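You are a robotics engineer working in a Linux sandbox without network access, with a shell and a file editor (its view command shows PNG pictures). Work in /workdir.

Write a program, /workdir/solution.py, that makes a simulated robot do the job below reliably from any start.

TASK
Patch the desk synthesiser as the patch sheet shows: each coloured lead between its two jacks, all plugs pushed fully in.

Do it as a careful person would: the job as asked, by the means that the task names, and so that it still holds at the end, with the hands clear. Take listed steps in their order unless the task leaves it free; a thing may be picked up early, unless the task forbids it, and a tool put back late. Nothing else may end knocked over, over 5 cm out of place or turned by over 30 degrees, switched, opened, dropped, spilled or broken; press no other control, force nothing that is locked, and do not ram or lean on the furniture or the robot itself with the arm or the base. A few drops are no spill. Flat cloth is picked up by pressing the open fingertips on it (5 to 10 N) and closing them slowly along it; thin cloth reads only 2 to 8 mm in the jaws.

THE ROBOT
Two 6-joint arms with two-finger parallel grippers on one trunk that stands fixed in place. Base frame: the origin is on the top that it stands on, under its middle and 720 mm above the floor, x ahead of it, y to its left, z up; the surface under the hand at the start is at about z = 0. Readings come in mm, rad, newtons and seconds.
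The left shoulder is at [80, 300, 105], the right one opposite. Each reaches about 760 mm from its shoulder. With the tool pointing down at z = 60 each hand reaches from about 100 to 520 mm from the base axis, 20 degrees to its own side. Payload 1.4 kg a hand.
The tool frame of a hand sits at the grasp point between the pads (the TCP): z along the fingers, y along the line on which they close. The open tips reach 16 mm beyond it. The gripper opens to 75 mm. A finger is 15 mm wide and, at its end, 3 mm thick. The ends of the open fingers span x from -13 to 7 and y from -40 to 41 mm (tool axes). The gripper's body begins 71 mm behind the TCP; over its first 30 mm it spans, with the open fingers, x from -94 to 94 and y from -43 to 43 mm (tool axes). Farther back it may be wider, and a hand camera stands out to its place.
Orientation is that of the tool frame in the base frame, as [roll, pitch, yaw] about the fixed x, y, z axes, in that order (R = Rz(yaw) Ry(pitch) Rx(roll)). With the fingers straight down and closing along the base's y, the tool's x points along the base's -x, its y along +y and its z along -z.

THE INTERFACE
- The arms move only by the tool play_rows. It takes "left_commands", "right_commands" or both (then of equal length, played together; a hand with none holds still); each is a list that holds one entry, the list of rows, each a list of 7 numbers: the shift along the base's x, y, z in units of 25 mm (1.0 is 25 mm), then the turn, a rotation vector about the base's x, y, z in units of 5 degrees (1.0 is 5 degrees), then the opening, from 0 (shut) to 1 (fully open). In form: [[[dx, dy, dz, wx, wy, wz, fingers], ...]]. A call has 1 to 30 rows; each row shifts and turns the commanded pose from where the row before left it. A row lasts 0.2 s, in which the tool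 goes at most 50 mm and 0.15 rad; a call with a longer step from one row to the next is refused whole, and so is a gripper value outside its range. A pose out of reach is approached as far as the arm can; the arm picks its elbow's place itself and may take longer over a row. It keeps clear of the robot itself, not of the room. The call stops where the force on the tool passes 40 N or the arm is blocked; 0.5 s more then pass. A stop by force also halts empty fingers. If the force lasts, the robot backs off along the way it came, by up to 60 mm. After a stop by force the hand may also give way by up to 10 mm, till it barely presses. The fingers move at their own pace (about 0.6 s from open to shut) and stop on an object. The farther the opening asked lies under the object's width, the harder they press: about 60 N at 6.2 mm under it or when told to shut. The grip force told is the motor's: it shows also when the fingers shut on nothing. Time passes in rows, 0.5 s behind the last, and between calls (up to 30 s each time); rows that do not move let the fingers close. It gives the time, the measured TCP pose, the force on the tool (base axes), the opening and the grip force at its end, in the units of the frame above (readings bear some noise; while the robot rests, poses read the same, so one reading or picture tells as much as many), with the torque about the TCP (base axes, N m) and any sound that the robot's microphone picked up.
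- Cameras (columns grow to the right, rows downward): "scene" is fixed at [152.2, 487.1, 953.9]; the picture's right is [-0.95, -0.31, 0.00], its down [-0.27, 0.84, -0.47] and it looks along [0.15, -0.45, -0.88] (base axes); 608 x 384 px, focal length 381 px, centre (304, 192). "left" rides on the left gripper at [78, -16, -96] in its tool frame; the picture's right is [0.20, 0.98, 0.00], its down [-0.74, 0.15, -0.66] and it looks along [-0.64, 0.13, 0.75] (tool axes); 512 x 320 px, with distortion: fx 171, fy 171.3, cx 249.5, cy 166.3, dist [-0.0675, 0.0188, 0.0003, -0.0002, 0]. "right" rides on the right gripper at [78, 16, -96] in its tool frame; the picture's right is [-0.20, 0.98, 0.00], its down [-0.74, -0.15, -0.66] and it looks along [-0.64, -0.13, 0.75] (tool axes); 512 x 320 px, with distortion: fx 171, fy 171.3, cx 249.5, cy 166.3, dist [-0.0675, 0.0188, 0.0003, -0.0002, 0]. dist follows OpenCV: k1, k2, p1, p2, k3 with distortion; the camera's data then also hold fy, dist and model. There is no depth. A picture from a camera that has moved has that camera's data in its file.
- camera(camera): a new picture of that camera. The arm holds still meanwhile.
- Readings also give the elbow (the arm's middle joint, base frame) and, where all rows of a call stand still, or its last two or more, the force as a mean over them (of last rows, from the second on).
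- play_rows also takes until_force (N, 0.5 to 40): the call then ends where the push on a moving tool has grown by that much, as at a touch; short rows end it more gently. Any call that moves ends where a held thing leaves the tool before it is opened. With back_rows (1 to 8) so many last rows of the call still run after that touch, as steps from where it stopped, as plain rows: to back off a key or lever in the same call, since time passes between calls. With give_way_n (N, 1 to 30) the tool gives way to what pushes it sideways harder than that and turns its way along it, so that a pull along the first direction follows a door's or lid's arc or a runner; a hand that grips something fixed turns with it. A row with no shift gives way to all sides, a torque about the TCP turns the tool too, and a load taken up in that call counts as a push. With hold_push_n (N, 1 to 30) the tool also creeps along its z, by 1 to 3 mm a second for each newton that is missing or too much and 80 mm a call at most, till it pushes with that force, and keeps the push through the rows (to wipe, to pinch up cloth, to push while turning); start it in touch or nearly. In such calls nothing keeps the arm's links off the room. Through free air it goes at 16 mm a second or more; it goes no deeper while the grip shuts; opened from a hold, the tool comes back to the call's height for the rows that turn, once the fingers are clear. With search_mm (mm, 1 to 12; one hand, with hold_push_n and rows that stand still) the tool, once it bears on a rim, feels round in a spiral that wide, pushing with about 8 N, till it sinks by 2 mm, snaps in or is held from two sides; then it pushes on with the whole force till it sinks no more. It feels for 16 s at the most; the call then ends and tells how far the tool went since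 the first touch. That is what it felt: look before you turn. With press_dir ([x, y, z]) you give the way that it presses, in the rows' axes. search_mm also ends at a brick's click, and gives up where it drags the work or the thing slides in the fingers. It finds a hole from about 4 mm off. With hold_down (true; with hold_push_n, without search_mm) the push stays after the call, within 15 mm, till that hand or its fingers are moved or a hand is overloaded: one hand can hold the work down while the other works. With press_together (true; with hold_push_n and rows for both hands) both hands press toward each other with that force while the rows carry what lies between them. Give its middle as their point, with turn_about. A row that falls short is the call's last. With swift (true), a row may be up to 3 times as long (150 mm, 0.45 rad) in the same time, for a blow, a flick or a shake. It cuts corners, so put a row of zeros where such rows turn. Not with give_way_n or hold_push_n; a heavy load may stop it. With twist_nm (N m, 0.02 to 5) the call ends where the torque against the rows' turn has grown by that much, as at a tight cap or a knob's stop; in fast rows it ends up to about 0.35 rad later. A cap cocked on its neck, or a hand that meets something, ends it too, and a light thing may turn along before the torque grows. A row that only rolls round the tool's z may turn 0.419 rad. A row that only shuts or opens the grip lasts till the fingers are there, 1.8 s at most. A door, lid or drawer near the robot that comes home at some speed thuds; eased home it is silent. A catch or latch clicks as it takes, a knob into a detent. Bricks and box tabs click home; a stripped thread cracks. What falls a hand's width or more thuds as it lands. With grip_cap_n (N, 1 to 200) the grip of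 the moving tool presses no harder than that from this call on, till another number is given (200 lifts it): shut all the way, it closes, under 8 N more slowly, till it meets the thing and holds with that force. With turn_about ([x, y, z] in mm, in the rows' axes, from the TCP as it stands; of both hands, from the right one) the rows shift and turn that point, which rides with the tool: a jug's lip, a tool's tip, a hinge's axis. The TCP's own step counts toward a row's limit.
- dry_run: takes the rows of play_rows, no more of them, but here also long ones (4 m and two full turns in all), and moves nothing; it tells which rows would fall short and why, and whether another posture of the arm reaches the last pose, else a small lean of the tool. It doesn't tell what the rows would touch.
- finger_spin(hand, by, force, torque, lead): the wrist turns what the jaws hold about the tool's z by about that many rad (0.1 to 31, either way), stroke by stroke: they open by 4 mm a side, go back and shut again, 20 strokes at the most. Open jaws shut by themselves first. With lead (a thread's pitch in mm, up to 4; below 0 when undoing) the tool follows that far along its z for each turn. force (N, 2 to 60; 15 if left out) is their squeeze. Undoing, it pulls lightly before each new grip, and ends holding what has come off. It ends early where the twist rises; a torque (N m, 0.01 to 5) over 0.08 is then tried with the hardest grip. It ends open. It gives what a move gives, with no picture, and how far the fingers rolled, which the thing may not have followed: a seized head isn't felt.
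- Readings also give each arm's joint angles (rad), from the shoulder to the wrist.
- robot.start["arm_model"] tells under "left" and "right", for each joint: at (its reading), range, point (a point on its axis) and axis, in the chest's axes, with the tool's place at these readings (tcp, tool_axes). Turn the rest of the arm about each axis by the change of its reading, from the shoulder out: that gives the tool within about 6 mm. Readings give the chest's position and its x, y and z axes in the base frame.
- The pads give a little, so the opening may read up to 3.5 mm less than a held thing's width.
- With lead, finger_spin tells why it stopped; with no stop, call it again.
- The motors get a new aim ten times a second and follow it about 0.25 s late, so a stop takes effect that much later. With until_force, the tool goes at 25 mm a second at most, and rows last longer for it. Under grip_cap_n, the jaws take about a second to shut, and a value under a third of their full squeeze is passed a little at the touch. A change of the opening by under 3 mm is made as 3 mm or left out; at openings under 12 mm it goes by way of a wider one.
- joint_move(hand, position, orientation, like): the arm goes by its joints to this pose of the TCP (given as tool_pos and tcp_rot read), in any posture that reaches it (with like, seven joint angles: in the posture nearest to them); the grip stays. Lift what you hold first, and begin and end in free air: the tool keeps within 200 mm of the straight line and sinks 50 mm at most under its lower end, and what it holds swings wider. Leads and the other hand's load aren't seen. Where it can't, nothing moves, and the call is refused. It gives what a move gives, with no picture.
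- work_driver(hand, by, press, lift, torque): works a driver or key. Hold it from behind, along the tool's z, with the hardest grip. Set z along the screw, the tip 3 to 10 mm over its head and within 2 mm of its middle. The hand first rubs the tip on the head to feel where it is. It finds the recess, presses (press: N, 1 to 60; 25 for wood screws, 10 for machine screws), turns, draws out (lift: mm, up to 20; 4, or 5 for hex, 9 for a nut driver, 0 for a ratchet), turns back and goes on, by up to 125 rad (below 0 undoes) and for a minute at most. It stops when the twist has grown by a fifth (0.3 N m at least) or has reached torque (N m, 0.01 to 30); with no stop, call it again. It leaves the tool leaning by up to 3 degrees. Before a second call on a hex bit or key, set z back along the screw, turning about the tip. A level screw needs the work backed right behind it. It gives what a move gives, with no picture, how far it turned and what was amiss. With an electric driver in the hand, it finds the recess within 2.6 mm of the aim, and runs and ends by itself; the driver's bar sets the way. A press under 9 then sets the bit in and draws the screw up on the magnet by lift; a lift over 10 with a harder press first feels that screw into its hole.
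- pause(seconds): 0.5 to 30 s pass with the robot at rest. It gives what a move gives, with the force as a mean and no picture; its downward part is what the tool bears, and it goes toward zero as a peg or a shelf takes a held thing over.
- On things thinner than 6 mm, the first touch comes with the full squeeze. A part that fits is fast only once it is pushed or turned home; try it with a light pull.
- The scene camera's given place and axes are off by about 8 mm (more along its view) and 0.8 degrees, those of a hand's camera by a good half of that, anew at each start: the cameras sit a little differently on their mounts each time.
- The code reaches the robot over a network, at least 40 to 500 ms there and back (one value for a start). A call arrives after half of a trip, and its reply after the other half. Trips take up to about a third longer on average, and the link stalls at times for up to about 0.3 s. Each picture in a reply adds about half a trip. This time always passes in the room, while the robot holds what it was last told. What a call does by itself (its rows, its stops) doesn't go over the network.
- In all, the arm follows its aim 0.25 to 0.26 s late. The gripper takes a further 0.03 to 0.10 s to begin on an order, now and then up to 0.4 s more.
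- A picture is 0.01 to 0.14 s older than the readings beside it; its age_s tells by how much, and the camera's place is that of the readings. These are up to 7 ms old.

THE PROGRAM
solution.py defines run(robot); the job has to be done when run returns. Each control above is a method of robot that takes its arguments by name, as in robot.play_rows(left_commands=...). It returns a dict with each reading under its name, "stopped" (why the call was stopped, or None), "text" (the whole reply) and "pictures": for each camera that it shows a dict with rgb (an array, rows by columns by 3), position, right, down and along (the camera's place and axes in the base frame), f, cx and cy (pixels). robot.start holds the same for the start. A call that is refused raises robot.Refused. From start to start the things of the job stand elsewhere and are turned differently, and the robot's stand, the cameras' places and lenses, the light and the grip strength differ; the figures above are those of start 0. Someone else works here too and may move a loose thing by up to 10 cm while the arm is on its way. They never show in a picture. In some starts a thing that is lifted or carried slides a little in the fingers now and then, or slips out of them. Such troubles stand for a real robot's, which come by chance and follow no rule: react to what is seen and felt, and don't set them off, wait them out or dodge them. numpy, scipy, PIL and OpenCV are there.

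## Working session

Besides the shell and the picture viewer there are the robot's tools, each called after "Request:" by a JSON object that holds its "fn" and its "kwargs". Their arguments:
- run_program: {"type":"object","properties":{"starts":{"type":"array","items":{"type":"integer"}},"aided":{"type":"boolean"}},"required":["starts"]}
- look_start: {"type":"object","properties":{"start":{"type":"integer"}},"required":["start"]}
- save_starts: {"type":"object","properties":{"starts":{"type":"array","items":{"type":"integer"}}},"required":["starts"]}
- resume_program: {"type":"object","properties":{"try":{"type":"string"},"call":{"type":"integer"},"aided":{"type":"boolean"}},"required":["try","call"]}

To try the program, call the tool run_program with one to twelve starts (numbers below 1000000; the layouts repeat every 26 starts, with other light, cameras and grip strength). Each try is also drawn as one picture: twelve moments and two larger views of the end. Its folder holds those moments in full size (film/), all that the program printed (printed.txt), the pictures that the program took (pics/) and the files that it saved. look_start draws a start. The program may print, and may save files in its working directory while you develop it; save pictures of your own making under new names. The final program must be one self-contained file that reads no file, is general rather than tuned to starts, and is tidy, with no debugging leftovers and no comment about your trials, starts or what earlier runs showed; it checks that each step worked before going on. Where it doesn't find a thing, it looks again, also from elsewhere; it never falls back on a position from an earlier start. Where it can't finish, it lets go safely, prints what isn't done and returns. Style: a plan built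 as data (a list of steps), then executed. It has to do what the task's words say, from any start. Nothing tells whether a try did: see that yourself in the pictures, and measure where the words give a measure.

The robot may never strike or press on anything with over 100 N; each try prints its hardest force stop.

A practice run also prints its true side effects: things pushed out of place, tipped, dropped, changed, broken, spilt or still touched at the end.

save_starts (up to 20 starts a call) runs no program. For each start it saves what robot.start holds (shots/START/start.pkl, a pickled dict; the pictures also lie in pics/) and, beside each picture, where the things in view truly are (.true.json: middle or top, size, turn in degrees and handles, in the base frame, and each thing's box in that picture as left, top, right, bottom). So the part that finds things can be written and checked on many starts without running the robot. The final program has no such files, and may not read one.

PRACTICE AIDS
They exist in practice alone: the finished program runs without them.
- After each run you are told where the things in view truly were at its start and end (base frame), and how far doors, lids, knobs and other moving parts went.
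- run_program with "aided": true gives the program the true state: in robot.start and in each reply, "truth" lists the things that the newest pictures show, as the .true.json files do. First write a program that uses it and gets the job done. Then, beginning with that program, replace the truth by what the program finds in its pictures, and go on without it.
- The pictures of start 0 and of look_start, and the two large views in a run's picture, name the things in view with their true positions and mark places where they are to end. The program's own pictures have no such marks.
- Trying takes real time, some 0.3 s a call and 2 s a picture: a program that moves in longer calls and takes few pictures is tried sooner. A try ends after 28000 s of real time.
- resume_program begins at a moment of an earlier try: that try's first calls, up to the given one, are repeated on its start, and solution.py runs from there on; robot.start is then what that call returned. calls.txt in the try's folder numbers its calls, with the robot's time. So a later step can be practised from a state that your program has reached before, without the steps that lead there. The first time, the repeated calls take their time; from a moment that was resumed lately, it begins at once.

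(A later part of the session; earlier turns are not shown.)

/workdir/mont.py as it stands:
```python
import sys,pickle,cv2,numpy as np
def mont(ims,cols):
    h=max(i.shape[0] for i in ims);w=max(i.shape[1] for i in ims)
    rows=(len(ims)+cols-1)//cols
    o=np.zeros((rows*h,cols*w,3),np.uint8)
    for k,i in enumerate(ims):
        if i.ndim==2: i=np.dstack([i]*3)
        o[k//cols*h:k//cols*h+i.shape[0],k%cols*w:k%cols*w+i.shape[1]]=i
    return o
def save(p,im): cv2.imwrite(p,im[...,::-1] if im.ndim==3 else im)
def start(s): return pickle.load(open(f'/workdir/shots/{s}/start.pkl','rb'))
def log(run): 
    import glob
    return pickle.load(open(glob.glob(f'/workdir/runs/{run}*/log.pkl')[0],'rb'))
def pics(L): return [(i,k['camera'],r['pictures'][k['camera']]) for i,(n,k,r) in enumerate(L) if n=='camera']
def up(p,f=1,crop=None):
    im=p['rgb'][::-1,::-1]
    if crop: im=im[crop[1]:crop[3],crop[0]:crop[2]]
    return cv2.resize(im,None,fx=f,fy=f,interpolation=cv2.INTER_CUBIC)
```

```bash
cd /workdir && cat src/50_chain.py src/60_arm.py src/70_bench.py
```

```text
# ---------------------------------------------------------------- an arm's joints

JOINT_STIFFNESS = np.array([80e3, 80e3, 80e3, 10e3, 10e3, 10e3])  # N mm per rad


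class Chain:
    """The kinematics of one arm."""

    def __init__(self, model, chest):
        self.used = [index for index, (low, high) in enumerate(model["range"]) if high > low]
        self.rest = np.array(model["at"])[self.used]
        self.limits = np.array(model["range"])[self.used].T
        self.points = carry(chest, np.array(model["point"])[self.used])
        self.axes = unit(np.array(model["axis"])[self.used]) @ chest[:3, :3].T
        self.tool = chest @ pose(Rotation.from_matrix(np.array(model["tool_axes"]).T).as_matrix(), model["tcp"])

    def place(self, joints):
        """The tool's pose, and a point and the direction of each joint's axis."""
        link, points, axes = np.eye(4), [], []
        for point, axis, angle in zip(self.points, self.axes, joints - self.rest):
            points.append(carry(link, point))
            axes.append(link[:3, :3] @ axis)
            turn = cv2.Rodrigues(axis * angle)[0]
            link = link @ pose(turn, point - turn @ point)
        return link @ self.tool, np.array(points), np.array(axes)

    def forward(self, joints):
        return self.place(joints)[0]

    def torques(self, joints, force, at):
        """The joint torques that go with a force through a point (base frame)."""
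        _, points, axes = self.place(joints)
        return np.sum(axes * np.cross(at - points, force), 1)

    def weight(self, joints):
        """Roughly the torque (N m) that the links' weight puts on each joint."""
        tool, points, axes = self.place(joints)
        centres = np.array([points[0], (points[1] + points[2]) / 2, (points[2] + points[3]) / 2,
                            points[4], points[5], carry(tool, (0, 0, -90))])
        masses = np.triu(np.tile([0, 1.4, 1.0, 0.45, 0.4, 0.7], (6, 1)))
        levers = masses @ centres - masses.sum(1)[:, None] * points
        return np.sum(axes * np.cross(levers, (0, 0, -9.81e-3)), 1)

    def solve(self, goal, joints):
        """The joint angles near the given ones that reach the goal, or None."""
        joints = np.array(joints)
        for _ in range(30):
            tool, points, axes = self.place(joints)
            error = np.r_[goal[:3, 3] - tool[:3, 3], 200 * turn_between(tool, goal)]
            if np.abs(error).max() < 0.02:
                return joints
            jacobian = np.vstack([np.cross(axes, tool[:3, 3] - points).T, 200 * axes.T])
            step = np.linalg.solve(jacobian.T @ jacobian + 4 * np.eye(6), jacobian.T @ error)
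            joints += step / max(1, np.abs(step).max() / 0.4)
        return None

    def room(self, joints):
        """How far (rad) a posture is from the joints' limits and from a stretched elbow."""
        if joints is None:
            return -1.0
        return min((joints - self.limits[0]).min(), (self.limits[1] - joints).min(), (joints[2] - 0.45) / 2)
# ---------------------------------------------------------------- moving an arm

class Trouble(Exception):
    """A step did not work."""


# What the readings may be off by (mm, rad).
ERROR_SPREAD = np.r_[0.012, 0.015, 0.015, 0.05, 0.05, 0.05,  # each joint's zero
                     [0.004] * 3, [0.01] * 3,                # its sag per N m
                     4, 4, 7, [0.008] * 3,                   # the camera's place on the hand
                     10, 4, 3, 0.008, 0.015, 0.001,          # the arm's foot
                     3, 2, 3]                                # the hand's place on the wrist

Sighting = namedtuple("Sighting", "view joints camera")


class Arm:
    """One arm with its hand and camera. Poses are true poses, as far as the calibration knows them."""

    def __init__(self, robot, side):
        start = robot.start
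        self.robot, self.side = robot, side
        self.outward = 1 if side == "left" else -1
        self.chain = Chain(start["arm_model"][side], pose(np.array(start["chest axes"]).T, start["chest position"]))
        self.errors = np.zeros(len(ERROR_SPREAD))
        self.tips, self.fits = [], []
        self.take(start)
        self.aim, self.slack = self.reading, np.eye(4)
        self.fingers = min(self.opening, FULL_OPENING)
        self.told_mount = inverse(self.reading) @ View(start["pictures"][side]).told

    def take(self, reply):
        side = self.side
        self.reading = pose(Rotation.from_euler("xyz", reply[f"{side}_tcp_rot"]).as_matrix(), reply[f"{side}_tool_pos"])
        self.joints = self.joints_at(self.reading, np.array(reply[f"{side}_joint angles"])[self.chain.used])
        self.opening = reply[f"{side}_opening"]
        self.force = np.array(reply[f"{side}_wrist_force"], float)

    def joints_at(self, reading, guess):
        joints = self.chain.solve(reading, guess)
        return guess if joints is None else joints

    def joint_errors(self, joints):
        return self.errors[:6] + self.errors[6:12] * self.chain.weight(joints)

    def true_pose(self, joints):
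        return self.foot @ self.chain.forward(joints + self.joint_errors(joints)) @ pose(None, self.errors[24:])

    @property
    def foot(self):
        return pose(None, self.chain.points[0]) @ nudge(self.errors[18:24]) @ pose(None, -self.chain.points[0])

    @property
    def mount(self):
        return self.told_mount @ nudge(self.errors[12:18])

    @property
    def tool(self):
        return self.true_pose(self.joints)

    def joints_for(self, goal):
        """The joint readings at which the tool truly has the given pose, or None."""
        guess = self.chain.rest.copy()
        bearing = heading_of(carry(goal, (0, 0, -130)) - self.chain.points[0])
        guess[0], guess[5] = math.radians(-bearing), math.radians(wrap(bearing + 90 - heading_of(goal[:3, 1])))
        joints = self.chain.solve(inverse(self.foot) @ goal @ pose(None, -self.errors[24:]), guess)
        return None if joints is None else joints - self.joint_errors(joints - self.joint_errors(joints))

    def reaches(self, *goals):
        """Whether the poses leave room in the joints, and between the camera and the arm's own foot."""
        for goal in goals:
            camera = carry(goal @ self.told_mount, (0, 0, 0)) - self.chain.points[0]
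            if camera[2] < 135 and math.hypot(*camera[:2]) < 104 or self.chain.room(self.joints_for(goal)) < 0.1:
                return False
        return True

    def reading_for(self, goal):
        joints = self.joints_for(goal)
        if self.chain.room(joints) < 0:
            raise Trouble(f"the {self.side} hand can't reach {np.round(goal[:3, 3])}")
        return self.chain.forward(joints)

    def play(self, aims):
        """Leads the commanded pose through the given ones, a row each. Gives the sounds heard."""
        heard = ""
        for first in range(0, len(aims), 30):
            path = [self.aim] + aims[first:first + 30]
            rows = [[*((aim[:3, 3] - last[:3, 3]) / 25).tolist(), *(np.degrees(turn_between(last, aim)) / 5).tolist(),
                     float(self.fingers / FULL_OPENING)] for last, aim in zip(path, path[1:])]
            try:
                reply = self.robot.play_rows(**{f"{self.side}_commands": [rows]})
            except self.robot.Refused as refusal:
                raise Trouble(f"a move of the {self.side} arm was refused: {refusal}") from refusal
            self.take(reply)
            self.aim = self.reading if reply["stopped"] else path[-1]
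            heard += str(reply.get("heard") or "")
            if reply["stopped"]:
                raise Trouble(f"the {self.side} arm was stopped: {reply['stopped']}")
        return heard

    def lead_through(self, aims, step):
        """Plays straight stretches from aim to aim, at the given length (mm) a row."""
        path = [self.aim]
        for aim in aims:
            last = path[-1]
            shift, turn = aim[:3, 3] - last[:3, 3], turn_between(last, aim)
            count = max(1, math.ceil(np.linalg.norm(shift) / step), math.ceil(np.linalg.norm(turn) / 0.12))
            path += [pose(cv2.Rodrigues(turn * part)[0] @ last[:3, :3], last[:3, 3] + shift * part)
                     for part in np.arange(1, count + 1) / count]
        return self.play(path[1:] + path[-1:] * 2)

    def travel(self, *goals, step=35):
        """Goes through free air by way of the given poses."""
        self.lead_through([self.reading_for(goal) for goal in goals], step)
        if np.linalg.norm(self.aim[:3, 3] - self.reading[:3, 3]) > 20:
            self.aim = self.reading
            raise Trouble(f"the {self.side} arm fell short of {np.round(goals[-1][:3, 3])}")

    def shift(self, goal, step=8):
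        """Moves the command by what the tool lacks to the goal."""
        self.lead_through([self.reading_for(goal) @ inverse(self.reading) @ self.aim], step)

    def pressing(self, goal, force, at):
        """The command, beyond the goal, at which the soft joints rest at the goal and put a force through a point."""
        joints = self.joints_for(goal)
        if joints is None:
            raise Trouble(f"the {self.side} hand can't press there")
        return self.chain.forward(joints + self.chain.torques(joints, force, at) / JOINT_STIFFNESS) @ self.slack

    def note_slack(self):
        """Remembers how far the hand rests from its command, so that pressing starts without a jump."""
        self.slack = inverse(self.reading) @ self.aim

    def grip(self, opening):
        self.fingers = opening
        self.play([self.aim] * 2)

    def look(self):
        view = View(self.robot.camera(camera=self.side)["pictures"][self.side])
        return Sighting(view, self.joints, self.tool @ self.mount)


def calibrate(arms, panel):
    """Fits the arms' errors to their views of the panel and of their fingertips.

    Gives the panel's pose and the largest misfit of a view (in units of its expected scatter).
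    """
    scatter = np.diag(np.repeat([0.7, 0.004], 3) ** 2)
    views = [(arm, joints, inverse(fit.camera),
              np.linalg.inv(np.linalg.cholesky(np.linalg.inv(fit.information + np.eye(6) * 1e-4) + scatter)))
             for arm in arms for joints, fit in arm.fits]
    spread = np.r_[100, 100, 0.3, np.tile(ERROR_SPREAD, len(arms))]

    def placed(values):
        return panel @ nudge([values[0], values[1], 0, 0, 0, values[2]])

    def misfit(scaled):
        values = scaled * spread
        for arm, errors in zip(arms, np.split(values[3:], len(arms))):
            arm.errors = errors
        to_panel = inverse(placed(values))
        parts = [whiten @ twist_of(seen @ to_panel @ arm.true_pose(joints) @ arm.mount)
                 for arm, joints, seen, whiten in views]
        for arm in arms:
            for view, point, pixel in arm.tips:
                off = (view.project(carry(inverse(arm.mount), point)) - pixel) / 0.4
                parts.append(off / (1 + off @ off / 9) ** 0.4)
        return np.concatenate(parts + [scaled])

    best = least_squares(misfit, np.r_[0, 0, 0, np.concatenate([arm.errors for arm in arms])] / spread,
                         method="lm", ftol=1e-3).x
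    worst = np.linalg.norm(misfit(best)[:6 * len(views)].reshape(-1, 6), axis=1).max(initial=0)
    return placed(best * spread), worst
# ---------------------------------------------------------------- getting to know the bench

def hand_points(opening):
    """Points on the outside of the fingers, the gripper's body and the camera's bracket (tool frame)."""
    fingers = [(x, side * (opening / 2 + 3 + 9 * part), 16 - 76 * part) for part in np.linspace(0, 1, 7)
               for x in np.linspace(-4 - 46 * part, 7 + 20 * part, 3) for side in (1, -1)]
    body = [(x, y, z) for x in (-70, -25, 20, 60, 96) for y in (-43, 0, 43) for z in (-71, -105)]
    return np.array(fingers + body)


def box_distance(points, low, high):
    beyond = np.maximum(np.array(low) - points, points - np.array(high))
    return np.linalg.norm(np.maximum(beyond, 0), axis=-1) + np.minimum(beyond.max(-1), 0)


class Bench:
    """The two arms, where the synthesiser and the sheet stand, and what the sheet asks for."""

    def __init__(self, robot):
        self.arms = [Arm(robot, side) for side in ("left", "right")]
        self.panel = pose(None, (335, 0, 0))
        self.sheet = None
        self.patch = {}
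        self.high_views = []
        self.busy = None

    def case_distance(self, points):
        return box_distance(carry(inverse(self.panel), points), (-2, -CASE_HALF_WIDTH, -50),
                            (CASE_DEPTH, CASE_HALF_WIDTH, CASE_HEIGHT))

    def clearance(self, tool, opening):
        """How far (mm) the hand stays from the synthesiser and the sheet."""
        points = carry(tool, hand_points(opening))
        sheet = usual_sheet(self.panel) if self.sheet is None else self.sheet
        return min(self.case_distance(points).min(),
                   box_distance(carry(inverse(sheet), points), (-5, -215, -220), (150, 215, 115)).min())

    def rise(self, arm, height):
        """Lifts the hand straight up, leaning it as the wrist needs for that."""
        tool = arm.tool
        if tool[2, 3] < height - 10:
            heading = heading_of(tool[:3, 1]) - 90
            choices = [at_height(tool, height)] + [hand_pose(*tool[:2, 3], height, heading * part, 28) for part in (1, 0.5, 0)]
            arm.travel(next((choice for choice in choices if arm.reaches(choice)), choices[-1]))

    def park(self, arm):
        self.rise(arm, 120)
        arm.travel(hand_pose(320, arm.outward * 320, 200, 0, 35))

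    def use(self, arm):
        """Gets the other arm out of the way."""
        if self.busy not in (None, arm):
            self.park(self.busy)
        self.busy = arm

    def measure_fingers(self, arm):
        """Looks at the fingertips against the wall, which tells how the camera sits on the hand."""
        self.use(arm)
        for opening, y, z, heading in ((75, 260, 290, -5), (45, 190, 290, -10), (75, 300, 330, 0), (60, 200, 340, 10)):
            arm.fingers = opening
            arm.travel(hand_pose(390, arm.outward * y, z, arm.outward * heading, 76))
            sighting = arm.look()
            note('tips',opening=arm.opening)
            self.high_views.append((arm, sighting))
            for side in (1, -1):
                pixel = find_fingertip(sighting.view, arm.told_mount, side, arm.opening)
                if pixel is not None:
                    arm.tips.append((sighting.view, fingertip(side, arm.opening), pixel))
            if len(arm.tips) >= 4:
                return
        raise Trouble(f"the {arm.side} fingertips don't show")

    def find_panel(self, arm):
        """Searches for the panel from well above and before it. Gives the sighting and the fit."""
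        for x, y, heading in ((240, 110, 0), (220, 20, 0), (270, 170, -15), (190, 110, 0)):
            arm.travel(hand_pose(x, arm.outward * y, 140, arm.outward * heading, 45))
            sighting = arm.look()
            fit = search_print(PANEL, sighting.view, sighting.camera, self.panel, 120, 20, 9)
            if fit:
                return sighting, fit
        raise Trouble("the synthesiser's panel wasn't found")

    def measure_arm(self, arm):
        """Looks at the panel from several sides and learns from that how the arm's readings are off."""
        self.use(arm)
        arm.fingers, arm.fits, out = 30, [], arm.outward
        sighting, fit = self.find_panel(arm)
        views = [(-60, out * 150, 90, 0, 28), (-70, out * 220, 110, -out * 30, 28), (-70, out * 60, 110, out * 22, 22),
                 (-60, -out * 30, 80, 0, 35), (-100, out * 100, 110, 0, 40), (-50, out * 90, 120, -out * 15, 30)]
        while True:
            if fit:
                arm.fits.append((sighting.joints, fit))
                note('cal',fit=tuple(fit))
                self.panel, misfit = calibrate(self.arms, self.panel)
                dbg(arm.side,'cal',fit.support,misfit,twist_of(self.panel)*[1,1,1,57.3,57.3,57.3])
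                if misfit > 7:
                    raise Trouble("the views of the panel disagree")
            goals = [self.panel @ hand_pose(*view) for view in views]
            usable = [index for index, goal in enumerate(goals) if arm.reaches(goal)]
            if len(arm.fits) == 5 or not usable:
                break
            arm.travel(goals[usable[0]])
            del views[usable[0]]
            sighting = arm.look()
            fit = search_print(PANEL, sighting.view, sighting.camera, self.panel, 16, 4, 3)
        if len(arm.fits) < 3:
            raise Trouble(f"the {arm.side} camera saw the panel too seldom")

    def read_sheet(self):
        """Reads the diagram from the views taken so far, then from more places until they agree."""
        readings = []
        places = [(arm, hand_pose(x, arm.outward * y, z, -arm.outward * heading, 70))
                  for x, y, z, heading in ((20, 150, 290, 12), (0, 30, 300, 0), (60, 240, 300, 30), (-50, 100, 250, 5))
                  for arm in self.arms]
        views = list(self.high_views)
        while views or places:
            if views:
                arm, sighting = views.pop(0)
            else:
                arm, place = places.pop(0)
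                if not arm.reaches(self.panel @ place):
                    continue
                self.use(arm)
                self.rise(arm, 150)
                arm.travel(self.panel @ place)
                sighting = arm.look()
            camera = arm.true_pose(sighting.joints) @ arm.mount
            if self.sheet is None:
                fit = search_print(SHEET, sighting.view, camera, usual_sheet(self.panel), 130, 12, 0)
            else:
                fit = search_print(SHEET, sighting.view, camera, self.sheet, 12, 0, 0)
            self.sheet = camera @ inverse(fit.camera) if fit else None
            if fit:
                readings.append(read_diagram(sighting.view, fit.camera))
                dbg('sheet',fit.support,''.join((x or '?')[0] for x in readings[-1]))
                self.patch = agreed_patch(readings)
                if self.patch:
                    return
        raise Trouble("the patch sheet couldn't be read")

    def sight_panel(self, arm):
        """A picture and the panel's pose as this hand sees it from here. Follows a synthesiser that was moved."""
        sighting = arm.look()
        for reach, turn, tilt in ((5, 0, 0), (120, 20, 0)):
            fit = search_print(PANEL, sighting.view, sighting.camera, self.panel, reach, turn, tilt)
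            if fit:
                seen = sighting.camera @ inverse(fit.camera)
                note('panel',fit=tuple(fit),camera=sighting.camera)
                if apart(seen, self.panel) > 10 or np.linalg.norm(turn_between(seen, self.panel)) > 0.05:
                    dbg('panel moved',twist_of(inverse(self.panel)@seen),fit.support)
                    self.panel = on_desk(seen)
                return sighting, seen
        raise Trouble("the panel doesn't show")
```

```bash
cd /workdir && cat src/75_insertion.py src/90_run.py; cat exp/devlog.py lib.py
```

```text
# ---------------------------------------------------------------- a held plug at its jack

PIN_LENGTH = 14.0
FLEX = 0.3  # mm per N by which the hand gives way unread


def jack_place(jack, depth, roll=0, aside=(0, 0)):
    """The place, in the panel frame, of a plug whose tip is so deep in a jack."""
    return nudge([*(jack_point(jack) + (depth - PLUG_TIP, *aside)), math.radians(roll), 0, 0])


def likeliest_hole(misses):
    """Where to aim next (mm to the left and up), given the spots at which the tip met the panel instead."""
    steps = np.arange(-7, 7.1, 0.5)
    spots = np.stack(np.meshgrid(steps, steps, indexing="ij"), -1)
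    odds = (1 + np.sum((spots / (1.4, 2.2)) ** 2, -1)) ** -2
    for miss in misses:
        odds *= 0.05 + ramp(np.linalg.norm(spots - miss, axis=-1), 1.2, 2.4)
    return spots[np.unravel_index(blur(odds, 2.4).argmax(), odds.shape)]


class Insertion:
    """Aims and pushes a held plug. Depths are those of the pin's tip, counted from the panel's face."""

    def __init__(self, arm, held, jack, roll, panel):
        self.arm, self.held, self.jack, self.roll, self.panel = arm, held, jack, roll, panel
        self.aside = np.zeros(2)
        self.force = 0

    def tip(self, panel=None):
        to_panel = inverse(self.panel if panel is None else panel)
        return carry(to_panel @ self.arm.tool @ self.held, (PLUG_TIP, 0, 0)) - jack_point(self.jack)

    def goal(self, depth):
        return self.panel @ jack_place(self.jack, depth, self.roll, self.aside) @ inverse(self.held)

    def press(self, *stages):
        """Goes through stages of depth (mm) and push (N). Tells whether a snap was heard."""
        mouth = carry(self.panel, jack_point(self.jack))
        self.force = stages[-1][1]
        aims = [self.arm.pressing(self.goal(depth), force * self.panel[:3, 0], mouth) for depth, force in stages]
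        heard = self.arm.lead_through(aims, 8)
        dbg('press',np.array(stages[-1]),self.tip(),self.arm.force,heard)
        return "snap" in heard

    def poke(self, aside):
        """Lines the pin up, brings it to the panel without force, then pushes. Tells whether it snapped home."""
        self.aside = aside
        for _ in range(3):
            self.arm.shift(self.goal(-5))
            if np.linalg.norm(self.tip()[1:] - aside) < 1.2:
                break
        dbg('aimed',aside,self.tip())
        self.arm.note_slack()
        return self.press((3, 0), (3, 0), (9, 11), (15, 16))

    def push_home(self):
        """Pushes a plug that is in its jack harder and harder until it snaps."""
        return any(self.press((self.tip()[0] + 2, force)) for force in (15, 19, 23))

    def ease(self, *depths):
        """Takes the force off without moving the plug, then draws back to the given depths."""
        self.press((self.tip()[0] - FLEX * self.force, 0), *((depth, 0) for depth in depths))

    def meet_panel(self, panel):
        """Corrects the plug's place in the fingers along the line of sight, knowing that its tip is on the panel."""
        sight = self.held[:3, 3] - self.arm.mount[:3, 3]
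        inward = (inverse(panel) @ self.arm.tool)[0, :3]
        self.held = moved(self.held, -(self.tip(panel)[0] + 0.5) * sight / (inward @ sight))
# ---------------------------------------------------------------- the plan

Step = namedtuple("Step", "name action arguments")


def preparing_plan(job):
    plan = [Step(f"park the {arm.side} arm", job.park, (arm,)) for arm in job.arms]
    for arm in job.arms:
        plan += [Step(f"measure the {arm.side} fingers", job.measure_fingers, (arm,)),
                 Step(f"measure the {arm.side} arm", job.measure_arm, (arm,))]
    return plan + [Step("read the sheet", job.read_sheet, ()), Step("look over the desk", job.survey, ())]


def patching_plan(job):
    """A step for each plug that isn't home yet."""
    return [Step(f"{colour} lead into {JACK_NAMES[jack]}", job.connect, (colour, jack))
            for colour, jack in job.connections()]


def attempt(job, step, tries=3):
    """Carries out a step, letting go and beginning anew after a trouble. Tells whether it worked."""
    for count in range(tries):
        try:
            dbg('STEP',step.name)
            if job.troubled:
                job.let_go()
            step.action(*step.arguments)
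            return True
        except Trouble as trouble:
            print(f"{step.name}: {trouble}")
            job.troubled = True
    return False


def run(robot):
    job = Job(robot)
    undone = next(([step] for step in preparing_plan(job) if not attempt(job, step)), [])
    if not undone:
        for _ in range(3):
            for step in patching_plan(job) + [Step("check all plugs", job.check_all, ())]:
                attempt(job, step)
            undone = patching_plan(job)
            if not undone:
                break
    for arm in job.arms:
        attempt(job, Step(f"clear the {arm.side} hand", job.park, (arm,)))
    print("Not done: " + "; ".join(step.name for step in undone) if undone else "The synthesiser is patched.")
import pickle as _pickle, time as _time, traceback as _tb
class _Log:
    def __init__(s,robot):
        s._r=robot; s.start=robot.start; s.Refused=robot.Refused; s.log=[('start',{},robot.start)]
    def __getattr__(s,name):
        def f(**k):
            r=getattr(s._r,name)(**k); s.log.append((name,k,r)); return r
        return f
_LOG=None
_OUT=[]
def dbg(*a): _OUT.append(' '.join(str(y) for y in ['[%d]'%(len(_LOG.log)-1)]+[np.round(x,2) if isinstance(x,(np.ndarray,float,np.floating)) else x for x in a]))
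_print=print
def print(*a):
    dbg('PRINT',*a); _print(*a)
def note(kind,**k): _LOG.log[-1][2].setdefault('notes',[]).append((kind,k))
_run=run
def run(robot):
    global _LOG
    np.set_printoptions(linewidth=200,suppress=True)
    _LOG=_Log(robot); t=_time.time()
    try: _run(_LOG)
    except Exception: _tb.print_exc(file=__import__('sys').stdout)
    finally:
        open('dbg.txt','w').write('\n'.join(_OUT)+'\n'); _pickle.dump(_LOG.log,open('log.pkl','wb')); print('calls',len(_LOG.log),'real %.0f s'%(_time.time()-t),'cpu %.0f'%_time.process_time())
import glob, time
for f in sorted(glob.glob('/workdir/src/*.py')): exec(compile(open(f).read(),f,'exec'))
from mont import *
```

```bash
cd /workdir && cat src/80_job.py
```

```text
# ---------------------------------------------------------------- handling the leads

LEAN = 28.0                 # the fingers' lean that keeps them off the panel when a plug is home
GRIP_AHEAD = 8.0            # how far the plug's middle lies ahead of the TCP
GRIP_OPENING, PANEL_OPENING = 28.0, 24.0
HOVER, CARRY_HEIGHT = 55.0, 105.0
STAND_OFF = 12.0
SURE_SCORE = 0.8
POKES = 8
HOME_WITHIN = 2.5

Grasp = namedtuple("Grasp", "arm flipped lean roll")


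def lowest_tip(tool, opening):
    return carry(tool, [fingertip(side, opening) - (1, 0, 0) for side in (1, -1)])[:, 2].min()


def grasp_pose(place, grasp):
    """The hand's pose with its fingertips on the desk, either side of a lying plug."""
    ahead = 0 if grasp.flipped else GRIP_AHEAD * grasp.lean / LEAN
    tool = pose(hand_axes(180 * grasp.flipped, grasp.lean), (-ahead, 0, 0))
    tool = at_height(tool, -PLUG_RADIUS - lowest_tip(tool, 0))
    tool = place @ nudge([0, 0, 0, math.radians(grasp.roll), 0, 0]) @ tool
    return moved(tool, (0, 0, -lowest_tip(tool, GRIP_OPENING)))


USUAL_HOLD = inverse(grasp_pose(lying(0, 0, 0), Grasp(None, False, LEAN, 0))) @ lying(0, 0, 0)


def between_fingers(held):
    """A plug's place in the tool frame once the flat pads have lined it up."""
    axis = unit(held[:3, 0] * (1, 0, 1))
    across = np.array([0.0, np.sign(held[1, 1]), 0.0])
    return pose(np.column_stack([axis, across, np.cross(axis, across)]), held[:3, 3] * (1, 0, 1))


class Job(Bench):
    """Finds the plugs, and takes them to their jacks."""

    def __init__(self, robot):
        super().__init__(robot)
        self.loose = []
        self.seated = {}
        self.home = set()
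        self.troubled = False

    # Finding plugs.

    def viewpoints(self):
        spots = ((-10, 320, 0), (110, 330, 0), (-80, 130, 0), (-90, 300, 35), (-170, 130, 0), (20, 360, 40), (-150, 220, -40))
        for arm in self.arms:
            for x, y, heading in spots:
                for lean, height in ((10, 140), (22, 140), (30, 120)):
                    goal = self.panel @ hand_pose(x, arm.outward * y, height, arm.outward * heading, lean)
                    if arm.reaches(goal) and self.clearance(goal, FULL_OPENING) > 20:
                        yield arm, goal
                        break

    def is_loose(self, plug, camera):
        """False for what only seems to lie on the desk: a plug in its jack, or something on the case."""
        sight = unit(plug.place[:3, 3] - camera[:3, 3])
        for jack, colour in self.seated.items():
            offset = (self.panel @ jack_place(jack, PIN_LENGTH))[:3, 3] - camera[:3, 3]
            if colour == plug.colour and np.linalg.norm(np.cross(offset, sight)) < 14:
                return False
        return self.case_distance(plug.place[:3, 3]) > 0

    def spot_plugs(self, arm, colours, reach=300):
        """Looks from where the hand is, and updates what is known of the loose plugs."""
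        sighting = arm.look()
        found = PlugPicture(sighting.view).find(sighting.camera, colours, arm.tool[:3, 3], reach)
        found = [plug for plug in found if self.is_loose(plug, sighting.camera)]
        note('plugs',found=[tuple(p) for p in found],camera=sighting.camera)
        dbg(arm.side,'sees',*['%s%.2f/%.2f(%d,%d,%d)'%(p.colour[0],p.score,p.clutter,*p.place[:2,3],heading_of(p.place[:3,0])) for p in found])
        for colour in colours:
            fresh = [plug for plug in found if plug.colour == colour and plug.score > SURE_SCORE]
            older = [plug for plug in self.loose if plug.colour == colour
                     and all(apart(plug.place, other.place) > 20 for other in fresh)]
            count = 2 - list(self.seated.values()).count(colour)
            self.loose = [plug for plug in self.loose if plug.colour != colour] + (fresh + older)[:count]
        return found

    def look_from(self, arm, goal, colours):
        self.use(arm)
        self.rise(arm, CARRY_HEIGHT)
        arm.fingers = FULL_OPENING
        arm.travel(goal)
        return self.spot_plugs(arm, colours)

    def survey(self):
        """Looks over the desk until a plug of every colour is known."""
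        viewpoints = list(self.viewpoints())
        per_arm = [[view for view in viewpoints if view[0] is arm] for arm in self.arms[::-1]]
        for arm, goal in [view for start in (0, 2) for views in per_arm for view in views[start:start + 2]]:
            if all(sum(plug.colour == colour for plug in self.loose) == 2 for colour in self.patch):
                return
            self.look_from(arm, goal, self.patch)

    def find_plugs(self, colour, jack):
        """Loose plugs of a colour, looked for first where they were last seen."""
        hints = [plug.place for plug in self.loose if plug.colour == colour] or [self.panel @ jack_place(jack, -60)]
        viewpoints = sorted(self.viewpoints(), key=lambda view: apart(view[1] @ pose(None, (-20, 0, 100)), hints[0]))
        doubtful = []
        for arm, goal in viewpoints:
            found = self.look_from(arm, goal, [colour])
            if any(plug.score > SURE_SCORE for plug in found):
                return [plug for plug in found if plug.score > SURE_SCORE]
            doubtful += found
        if not doubtful:
            raise Trouble(f"no loose {colour} plug was found")
        return sorted(doubtful, key=lambda plug: -plug.score)[:1]

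    # Choosing how to take a plug.

    def jack_roll(self, arm, jack):
        """The least roll with which the hand can put a plug into the jack, or None."""
        for roll in (0, 10, -10, 20, -20):
            goals = [self.panel @ jack_place(jack, depth, roll) @ inverse(USUAL_HOLD) for depth in (-STAND_OFF, PIN_LENGTH + 25)]
            if arm.reaches(*goals, at_height(goals[0], CARRY_HEIGHT)):
                return roll
        return None

    def choose_grasp(self, plugs, jack):
        """The plug and the grasp that promise the least trouble, and whether that grasp can insert it."""
        choices = []
        for arm in self.arms:
            inserts = self.jack_roll(arm, jack)
            for plug in plugs:
                for flipped, lean, roll in product((False, True), (LEAN, 14, 2), (0, 12, -12)):
                    grasp = Grasp(arm, flipped, lean, roll)
                    tool = grasp_pose(plug.place, grasp)
                    gap = min(self.clearance(moved(tool, (0, 0, up)), GRIP_OPENING) for up in (0, HOVER))
                    if gap > 1 and arm.reaches(tool, moved(tool, (0, 0, HOVER))):
                        direct = inserts is not None and lean == LEAN and not flipped
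                        cost = (10 * plug.clutter + abs(roll) / 20 + max(0, 12 - gap) / 4 + 2 * flipped + (LEAN - lean) / 20
                                + (abs(inserts) / 25 if direct else 4) - arm.outward * plug.place[1, 3] / 1000)
                        choices.append((cost, plug, grasp, direct))
        if not choices:
            raise Trouble(f"the {plugs[0].colour} plug lies where no hand can take it")
        return min(choices, key=lambda choice: choice[0])[1:]

    # Picking up and laying down.

    def touch_down(self, arm, goal):
        """Lowers the hand until the desk stops it."""
        arm.shift(moved(goal, (0, 0, 9)))
        arm.note_slack()
        for deeper in (7, 12):
            arm.lead_through([arm.reading_for(moved(goal, (0, 0, -deeper))) @ arm.slack], 5)
            if arm.tool[2, 3] - goal[2, 3] + deeper > 4:
                break
        dbg('touch',deeper,lowest_tip(arm.tool,arm.opening),arm.force)

    def pick(self, plug, grasp):
        """Takes a plug off the desk. Gives its place in the tool frame, or None if it no longer lies there."""
        arm, colour = grasp.arm, plug.colour
        self.use(arm)
        self.rise(arm, CARRY_HEIGHT)
        hover = moved(grasp_pose(plug.place, grasp), (0, 0, HOVER))
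        arm.fingers = GRIP_OPENING
        arm.travel(*[goal for goal in (at_height(hover, CARRY_HEIGHT), hover) if arm.reaches(goal)])
        near = [other for other in self.spot_plugs(arm, [colour], 130) if apart(other.place, plug.place) < 15
                and other.place[:3, 0] @ plug.place[:3, 0] > 0.9]
        if not near:
            self.loose = [other for other in self.loose if apart(other.place, plug.place) > 15]
            return None
        place = near[0].place
        for _ in range(3):
            self.touch_down(arm, grasp_pose(place, grasp))
            sighting = arm.look()
            desk = lowest_tip(arm.tool, arm.opening)
            camera = moved(sighting.camera, (0, 0, -desk))
            seen = PlugPicture(sighting.view).fit_lying(colour, camera, (*place[:2, 3], heading_of(place[:3, 0])))
            note('down',found=[tuple(seen)],camera=camera)
            place = seen.place if seen.score > 0.65 else place
            off = twist_of(inverse(grasp_pose(place, grasp)) @ moved(arm.tool, (0, 0, -desk)))
            slip = (arm.tool[:3, 3] - grasp_pose(place, grasp)[:3, 3]) @ place[:3, :3]
            dbg('down',seen.score,seen.clutter,slip,np.degrees(off[3:]),desk)
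            if abs(slip[0]) < 2.5 and abs(slip[1]) < 4 and np.linalg.norm(off[3:]) < 0.14:
                break
            arm.shift(moved(arm.tool, (0, 0, 10)))
        place = moved(place, (0, 0, desk))
        arm.grip(0)
        self.loose = [other for other in self.loose if other.colour != colour or apart(other.place, place) > 15]
        if not 9 < arm.opening < 13:
            raise Trouble(f"the fingers closed to {arm.opening} mm, not on the {colour} plug")
        return between_fingers(inverse(arm.tool) @ place)

    def carry_to(self, arm, colour, goal):
        """Carries a plug round the front of the case to a pose, keeping its cord slack."""
        start = arm.tool
        here = carry(inverse(self.panel), start[:3, 3])
        tied = [carry(self.panel, jack_point(jack) - (60, 0, 0)) for jack, other in self.seated.items() if other == colour]
        toward = unit(((tied[0] if tied else goal[:3, 3]) - start[:3, 3]) * (1, 1, 0) + 1e-6)
        lifted = moved(start, (0, 0, 45) + 8 * toward)
        route = [lifted]
        if here[0] > -50:
            lane = carry(self.panel, (-50, math.copysign(min(abs(here[1]), CASE_HALF_WIDTH + 50), here[1]), CARRY_HEIGHT))
            route += [moved(at_height(lifted, CARRY_HEIGHT), 0.25 * (lane - lifted[:3, 3]) * (1, 1, 0)),
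                      pose(goal[:3, :3], lane)]
        route = [pose_ for pose_ in route if arm.reaches(pose_)] + [at_height(goal, CARRY_HEIGHT)]
        arm.travel(route[0], step=12)
        if len(route) > 1:
            arm.travel(*route[1:], step=22)
        if not 9 < arm.opening < 13:
            raise Trouble(f"the {colour} plug slipped out of the fingers")

    def lay_down(self, arm, colour, held, jack):
        """Lays a held plug on a clear spot before the panel, turned as far toward its jack as the wrist allows."""
        takers = [other for other in self.arms if self.jack_roll(other, jack) is not None]
        spots = []
        for x, y, turn in product((-90, -130), range(-240, 241, 30), (0, 30, -30, 60, -60, 90, -90, 120, -120)):
            place = self.panel @ lying(x, y, turn)
            tool = place @ inverse(held)
            cost = abs(turn) / 30 + abs(y - jack_point(jack)[1]) / 150 + apart(tool, arm.tool) / 400
            spots.append((cost, place, tool))
        usable = []
        for cost, place, tool in sorted(spots, key=lambda spot: spot[0]):
            if len(usable) < 12 and arm.reaches(tool, at_height(tool, CARRY_HEIGHT)) and any(
                    other.reaches(grasp_pose(moved(place, (0, -other.outward * 25, 0)), Grasp(other, False, LEAN, 0)))
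                    for other in takers):
                usable.append((cost, place, tool))
        if not usable:
            raise Trouble(f"there is no spot to lay the {colour} plug down")
        self.carry_to(arm, colour, usable[0][2])
        sighting = arm.look()
        picture = PlugPicture(sighting.view)
        area = np.stack(np.broadcast_arrays(np.arange(-30.0, 30, 2)[:, None], np.arange(-22.0, 23, 2), -4.0), -1)
        _, place, tool = min(usable, key=lambda spot: spot[0] + 30 * picture.cords(sighting.camera, carry(spot[1], area)).mean())
        dbg('lay',place[:2,3],heading_of(place[:3,0]))
        arm.travel(at_height(tool, CARRY_HEIGHT), moved(tool, (0, 0, 25)), step=20)
        arm.shift(moved(tool, (0, 0, -1)))
        arm.grip(GRIP_OPENING)
        arm.travel(moved(tool, (0, 0, HOVER)), step=15)
        self.loose.insert(0, Plug(colour, place, 0, 0))

    # Inserting.

    def check_hold(self, arm, colour, held, view):
        """The plug's place in the fingers as the picture shows it, or None where it has slid too far."""
        local = inverse(arm.mount) @ held
        upward = np.cross(unit(local[:3, 3]), local[:3, 1])
        values, score = PlugPicture(view).fit(colour, lambda values: moved(local, values @ [upward, local[:3, 1]]),
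                                              np.zeros(2), (1.5, 1), np.array([3, 0.7]))
        fitted = held @ pose(None, (values[0] / (upward @ local[:3, 0]), 0, 0))
        dbg('hold',values,score,arm.opening)
        note('hold',held=held,fit=fitted,mount=arm.mount,tool=arm.tool,colour=colour)
        return fitted if score > 0.55 and abs(values[0]) < 3.5 else None

    def release(self, insertion):
        """Eases off, opens and lifts the fingers clear of the plug."""
        arm = insertion.arm
        insertion.ease()
        arm.grip(PANEL_OPENING)
        arm.travel(moved(arm.tool, (0, 0, 25) - 6 * self.panel[:3, 0]), at_height(insertion.goal(-STAND_OFF), CARRY_HEIGHT), step=15)

    def insert(self, arm, colour, held, jack):
        """Takes the held plug to its jack and pushes it in. Tells whether it got in."""
        insertion = Insertion(arm, held, jack, self.jack_roll(arm, jack), self.panel)
        self.carry_to(arm, colour, insertion.goal(-STAND_OFF))
        _, insertion.panel = self.sight_panel(arm)
        above = at_height(insertion.goal(-STAND_OFF), CARRY_HEIGHT)
        arm.travel(*[above] * (apart(above, arm.tool) > 15), insertion.goal(-STAND_OFF), step=15)
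        sighting, insertion.panel = self.sight_panel(arm)
        insertion.held = self.check_hold(arm, colour, held, sighting.view)
        misses = []
        while insertion.held is not None and len(misses) < POKES:
            if not insertion.poke(likeliest_hole(misses)):
                _, panel = self.sight_panel(arm)
                dbg('stuck',insertion.tip(panel))
                if insertion.tip(panel)[0] < 5.5:
                    insertion.meet_panel(panel)
                    misses.append(insertion.tip(panel)[1:])
                    insertion.ease(-7)
                    continue
                insertion.push_home()
            self.seated[jack] = colour
            self.release(insertion)
            return True
        return False

    def reseat(self, jack, out):
        """Grips a plug that stands out of its jack, and pushes it home."""
        arm = self.arm_for(jack)
        insertion = Insertion(arm, USUAL_HOLD, jack, self.jack_roll(arm, jack), self.panel)
        self.look_at_jack(arm, jack, 0)
        _, insertion.panel = self.sight_panel(arm)
        goal = insertion.goal(PIN_LENGTH - out)
        arm.travel(moved(goal, (0, 0, 25) - 6 * self.panel[:3, 0]), step=15)
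        for _ in range(2):
            arm.shift(goal)
        arm.grip(0)
        arm.note_slack()
        if 9 < arm.opening < 13:
            insertion.push_home()
        self.release(insertion)

    # Checking.

    def arm_for(self, jack):
        arms = [arm for arm in self.arms if self.jack_roll(arm, jack) is not None]
        if not arms:
            raise Trouble(f"no hand reaches {JACK_NAMES[jack]}")
        return max(arms, key=lambda arm: arm.outward * carry(self.panel, jack_point(jack))[1])

    def look_at_jack(self, arm, jack, aside):
        """Brings the hand above the jack, or so far (mm) to the arm's own side of that."""
        self.use(arm)
        self.rise(arm, CARRY_HEIGHT)
        place = jack_place(jack, -STAND_OFF, self.jack_roll(arm, jack), (arm.outward * aside, 0))
        goal = at_height(self.panel @ place @ inverse(USUAL_HOLD), CARRY_HEIGHT)
        arm.fingers = PANEL_OPENING
        if apart(goal, arm.tool) > 10 and arm.reaches(goal):
            arm.travel(goal)

    def seating(self, picture, panel, jack):
        """How far (mm) the jack's plug stands out: infinite if it is gone, None if the picture doesn't tell."""
        colour = self.seated[jack]

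        def placing(values):
            return panel @ jack_place(jack, PIN_LENGTH - values[0], 0, (values[1], 0))

        fits = [picture.fit(colour, placing, np.array([out, 0.0]), (3, 1), np.array([10, 1])) for out in (0, 8)]
        values, score = max(fits, key=lambda fit: fit[1])
        dbg('seating',jack,values,score)
        if score > 0.78 and abs(values[1]) < 3:
            return values[0]
        body = carry(placing((0, 0)), np.stack(np.broadcast_arrays(np.arange(-13.0, 0)[:, None], np.arange(-4.0, 5), 0.0), -1))
        own, shown = picture.view.sample(picture.maps[colour], body)
        return math.inf if shown.all() and own.mean() < 0.15 else None

    def inspect(self, arm, jacks):
        """What one picture from where the hand is tells of the jacks' plugs."""
        sighting, panel = self.sight_panel(arm)
        picture = PlugPicture(sighting.view)
        return [self.seating(picture, inverse(sighting.camera) @ panel, jack) for jack in jacks]

    def stands_out(self, jack):
        """Looks at a jack's plug, from more sides where needed. Gives what seating gives."""
        arm = self.busy if self.jack_roll(self.busy, jack) is not None else self.arm_for(jack)
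        verdicts = []
        for aside in (0, 40, -30):
            self.look_at_jack(arm, jack, aside)
            verdicts += self.inspect(arm, [jack])
            if verdicts[-1] not in (None, math.inf):
                return verdicts[-1]
        return math.inf if verdicts.count(math.inf) > 1 else None

    def check_all(self):
        """Looks along the panel and forgets that a plug is home where it doesn't look so."""
        for first in range(0, len(JACK_NAMES), 3):
            jacks = [jack for jack in range(first, first + 3) if jack in self.home]
            if jacks:
                arm = self.arm_for(first + 1)
                self.look_at_jack(arm, first + 1, 0)
                self.home -= {jack for jack, out in zip(jacks, self.inspect(arm, jacks)) if out is None or out > HOME_WITHIN}

    def connect(self, colour, jack):
        """Gets a plug of the colour home in the jack, laying it down and taking it anew where needed."""
        for _ in range(8):
            if jack in self.seated:
                out = self.stands_out(jack)
                if out is not None and out <= HOME_WITHIN:
                    self.home.add(jack)
                    return
                if out != math.inf:
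                    self.reseat(jack, out or 0)
                    continue
                del self.seated[jack]
            known = [plug for plug in self.loose if plug.colour == colour and plug.score > 0]
            if not known or colour in self.seated.values():
                known = self.find_plugs(colour, jack)
            plug, grasp, direct = self.choose_grasp(known, jack)
            dbg('take',colour,plug.place[:2,3],heading_of(plug.place[:3,0]),grasp.arm.side,grasp[1:],direct)
            held = self.pick(plug, grasp)
            if held is not None and not (direct and self.insert(grasp.arm, colour, held, jack)):
                self.lay_down(grasp.arm, colour, held, jack)
        raise Trouble(f"the {colour} plug didn't go into {JACK_NAMES[jack]}")

    def let_go(self):
        self.troubled = False
        for arm in self.arms:
            if arm.fingers < GRIP_OPENING / 2:
                arm.grip(GRIP_OPENING)
            self.rise(arm, CARRY_HEIGHT)

    def connections(self):
        """The colours and jacks in a good order: leads that lie on top or before the panel first."""
        def rank(colour):
            plugs = [plug for plug in self.loose if plug.colour == colour]
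            before = [carry(inverse(self.panel), plug.place[:3, 3]) - (-100, 0, 0) for plug in plugs]
            return (sum(max(plug.clutter - 0.08, 0) for plug in plugs) * 10 + 2 - len(plugs)
                    + min((np.linalg.norm(point) for point in before), default=0) / 500)

        order = []
        for colour in sorted(self.patch, key=rank):
            side = sum(carry(inverse(self.panel), plug.place[:3, 3])[1] for plug in self.loose if plug.colour == colour)
            order += [(colour, jack) for jack in sorted(self.patch[colour], reverse=bool(side < 0))]
        return [(colour, jack) for colour, jack in order if jack not in self.home]
```

```bash
cd /workdir && cat exp/layouts.py exp/side.py exp/holds.py exp/show.py mont.py; ls runs tmp; nproc
```

```text
import sys; sys.path.insert(0,'/workdir')
from lib import *
import json,glob
def things(s):
    T={}
    for f in glob.glob(f'/workdir/shots/{s}/pics/*.true.json'):
        for t in json.load(open(f))['things']: T[(t['name'],tuple(t.get('centre',t.get('top',[0]))))]=t
    return list(T.values())
if __name__=='__main__':
  ims=[]
  col={'red':(255,0,0),'yellow':(200,200,0),'blue':(0,0,255),'green':(0,160,0),'orange':(255,128,0)}
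  names=set()
  for s in range(26):
    im=np.full((230,380,3),255,np.uint8)
    P=lambda x,y:(int(190-y*.3),int(225-x*.3))
    for t in things(s):
        names.add(t['name'])
        c=t['centre'];n=t['name']
        if 'plug' in n:
            a=np.radians(t['yaw']+90);d=np.array([np.cos(a),np.sin(a)])*25
            cv2.line(im,P(*(c[:2]-d)),P(*(c[:2]+d*.5)),col[n.split()[0]],3)
        elif 'lead' in n: cv2.polylines(im,[np.array([P(*p[:2]) for p in t['corners']])],True,col[n.split()[0]],1)
        elif 'size' in t:
            a=np.radians(t['yaw']);u=np.array([np.cos(a),np.sin(a)])*t['size'][0]/2;v=np.array([-np.sin(a),np.cos(a)])*t['size'][1]/2
            cv2.polylines(im,[np.array([P(*(c[:2]+i*u+j*v)) for i,j in((1,1),(1,-1),(-1,-1),(-1,1))])],True,(0,0,0),1)
        if s in(1,2) and 'sheet' in n: print(t)
    cv2.circle(im,P(80,300),10,(0,0,0));cv2.circle(im,P(80,-300),10,(0,0,0));cv2.putText(im,str(s),(5,220),0,.6,(0,0,0))
    ims.append(im)
  save('tmp/a.png',mont(ims,4)); print(names)
def run(robot):
    job=Job(robot); L,R=job.arms
    for a in job.arms: job.park(a)
    job.measure_fingers(L); job.measure_fingers(R); job.busy=None
    L.fingers=28; L.travel(hand_pose(380,120,200,0,28)); R.fingers=75
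    for x,y,z,h,l in ((330,-60,215,90,50),(300,-40,230,80,55)):
        g=hand_pose(x,y,z,h,l); dbg(R.reaches(g)); R.travel(g); R.look()
    L.travel(hand_pose(350,140,200,-90,28)); R.look()
    L.travel(hand_pose(350,140,200,60,28)); R.look()
from lib import *
np.set_printoptions(linewidth=200,suppress=True,precision=1)
def true_panel(L):
    s=[t for n,k,r in L for t in r.get('truth') or [] if t['name']=='desk synthesiser'][-1]
    yaw=(s['yaw']+90+90)%180-90
    P=pose(about_z(yaw),(*s['centre'][:2],0))@pose(None,(-66,0,0))
    # refine by seated plugs
    pts=[t['centre'] for t in L[-1][2]['truth'] if t['name'].endswith('plug')]
    seen=[t['centre'] for n,k,r in L[-40:] for t in r.get('truth') or [] if t['name'].endswith('plug') and abs(t['centre'][2]-30)<1]
    pts=np.unique(np.array(seen),axis=0)
    q=carry(inverse(P),pts); good=(abs(q[:,0]+11.5)<3.2)
    if good.sum()>=3:
        q=q[good]; j=np.round(5.5-q[:,1]/32); res=q-np.array([jack_point(i)-(11.5,0,0) for i in j])
        a,b=np.polyfit(q[:,1],res[:,0],1) if np.ptp(q[:,1])>100 else (0,res[:,0].mean())
        P=P@nudge([b,res[:,1].mean(),0,0,0,-a])
    return P
if __name__=='__main__':
  for run in sys.argv[1:]:
    L=log(run); P=true_panel(L); print('true panel',twist_of(P)*[1,1,1,57.3,57.3,57.3])
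    for i,(n,k,r) in enumerate(L):
        notes=dict(r.get('notes',[]))
        if 'hold' in notes:
            h=notes['hold']; cam=notes['panel']['fit'][0]
            est=cam@inverse(h['mount'])@h['held']; fit=cam@inverse(h['mount'])@h['fit']
            t=min((t for t in r['truth'] if t['name']==h['colour']+' plug'),key=lambda t:np.linalg.norm(carry(inverse(P),t['centre'])-est[:3,3]))
            c=carry(inverse(P),t['centre'])
            print(i,k['camera'][0],h['colour'][0],'true',c,'true-est',c-est[:3,3],'true-fit',c-fit[:3,3],'axis',np.degrees(est[1:3,0]),'true yaw',(t['yaw']-heading_of(P[:3,0]))%180-90,t['tilt'],t['foot_top_z'],'held',h['held'][:3,3])
from lib import *
# show.py run zoom crop idx...
L=log(sys.argv[1]); f=float(sys.argv[2]); crop={'all':None,'mid':(136,60,376,260),'tip':(196,90,316,210)}[sys.argv[3]]
ims=[]
for i in map(int,sys.argv[4:]):
    n,k,r=L[i]
    while n!='camera': i-=1; n,k,r=L[i]
    im=np.ascontiguousarray(up(r['pictures'][k['camera']],f,crop)); im=(255*(im/255.)**0.7).astype(np.uint8)
    cv2.putText(im,str(i),(4,14),0,0.5,(255,255,0),1); ims.append(im)
save('tmp/a.png',mont(ims,max(1,min(len(ims),1540//ims[0].shape[1]))))
import sys,pickle,cv2,numpy as np
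def mont(ims,cols):
    h=max(i.shape[0] for i in ims);w=max(i.shape[1] for i in ims)
    rows=(len(ims)+cols-1)//cols
    o=np.zeros((rows*h,cols*w,3),np.uint8)
    for k,i in enumerate(ims):
        if i.ndim==2: i=np.dstack([i]*3)
        o[k//cols*h:k//cols*h+i.shape[0],k%cols*w:k%cols*w+i.shape[1]]=i
    return o
def save(p,im): cv2.imwrite(p,im[...,::-1] if im.ndim==3 else im)
def start(s): return pickle.load(open(f'/workdir/shots/{s}/start.pkl','rb'))
def log(run): 
    import glob
    return pickle.load(open(glob.glob(f'/workdir/runs/{run}*/log.pkl')[0],'rb'))
def pics(L): return [(i,k['camera'],r['pictures'][k['camera']]) for i,(n,k,r) in enumerate(L) if n=='camera']
def up(p,f=1,crop=None):
    im=p['rgb'][::-1,::-1]
    if crop: im=im[crop[1]:crop[3],crop[0]:crop[2]]
    return cv2.resize(im,None,fx=f,fy=f,interpolation=cv2.INTER_CUBIC)
runs:
002_start1
004_start2
005_start2
006_start0
006_start13
006_start4
006_start8
007_start2
008_start2
009_start2
010_start18
010_start5
011_start18
011_start24
011_start9
012_start2
013_start0
014_start2
014_start24
014_start7
015_start3

tmp:
a.png
b.png
cams.pkl
panel.npy
r.txt
reg1.pkl
sc0.png
sc1.png
sc2.png
2
```

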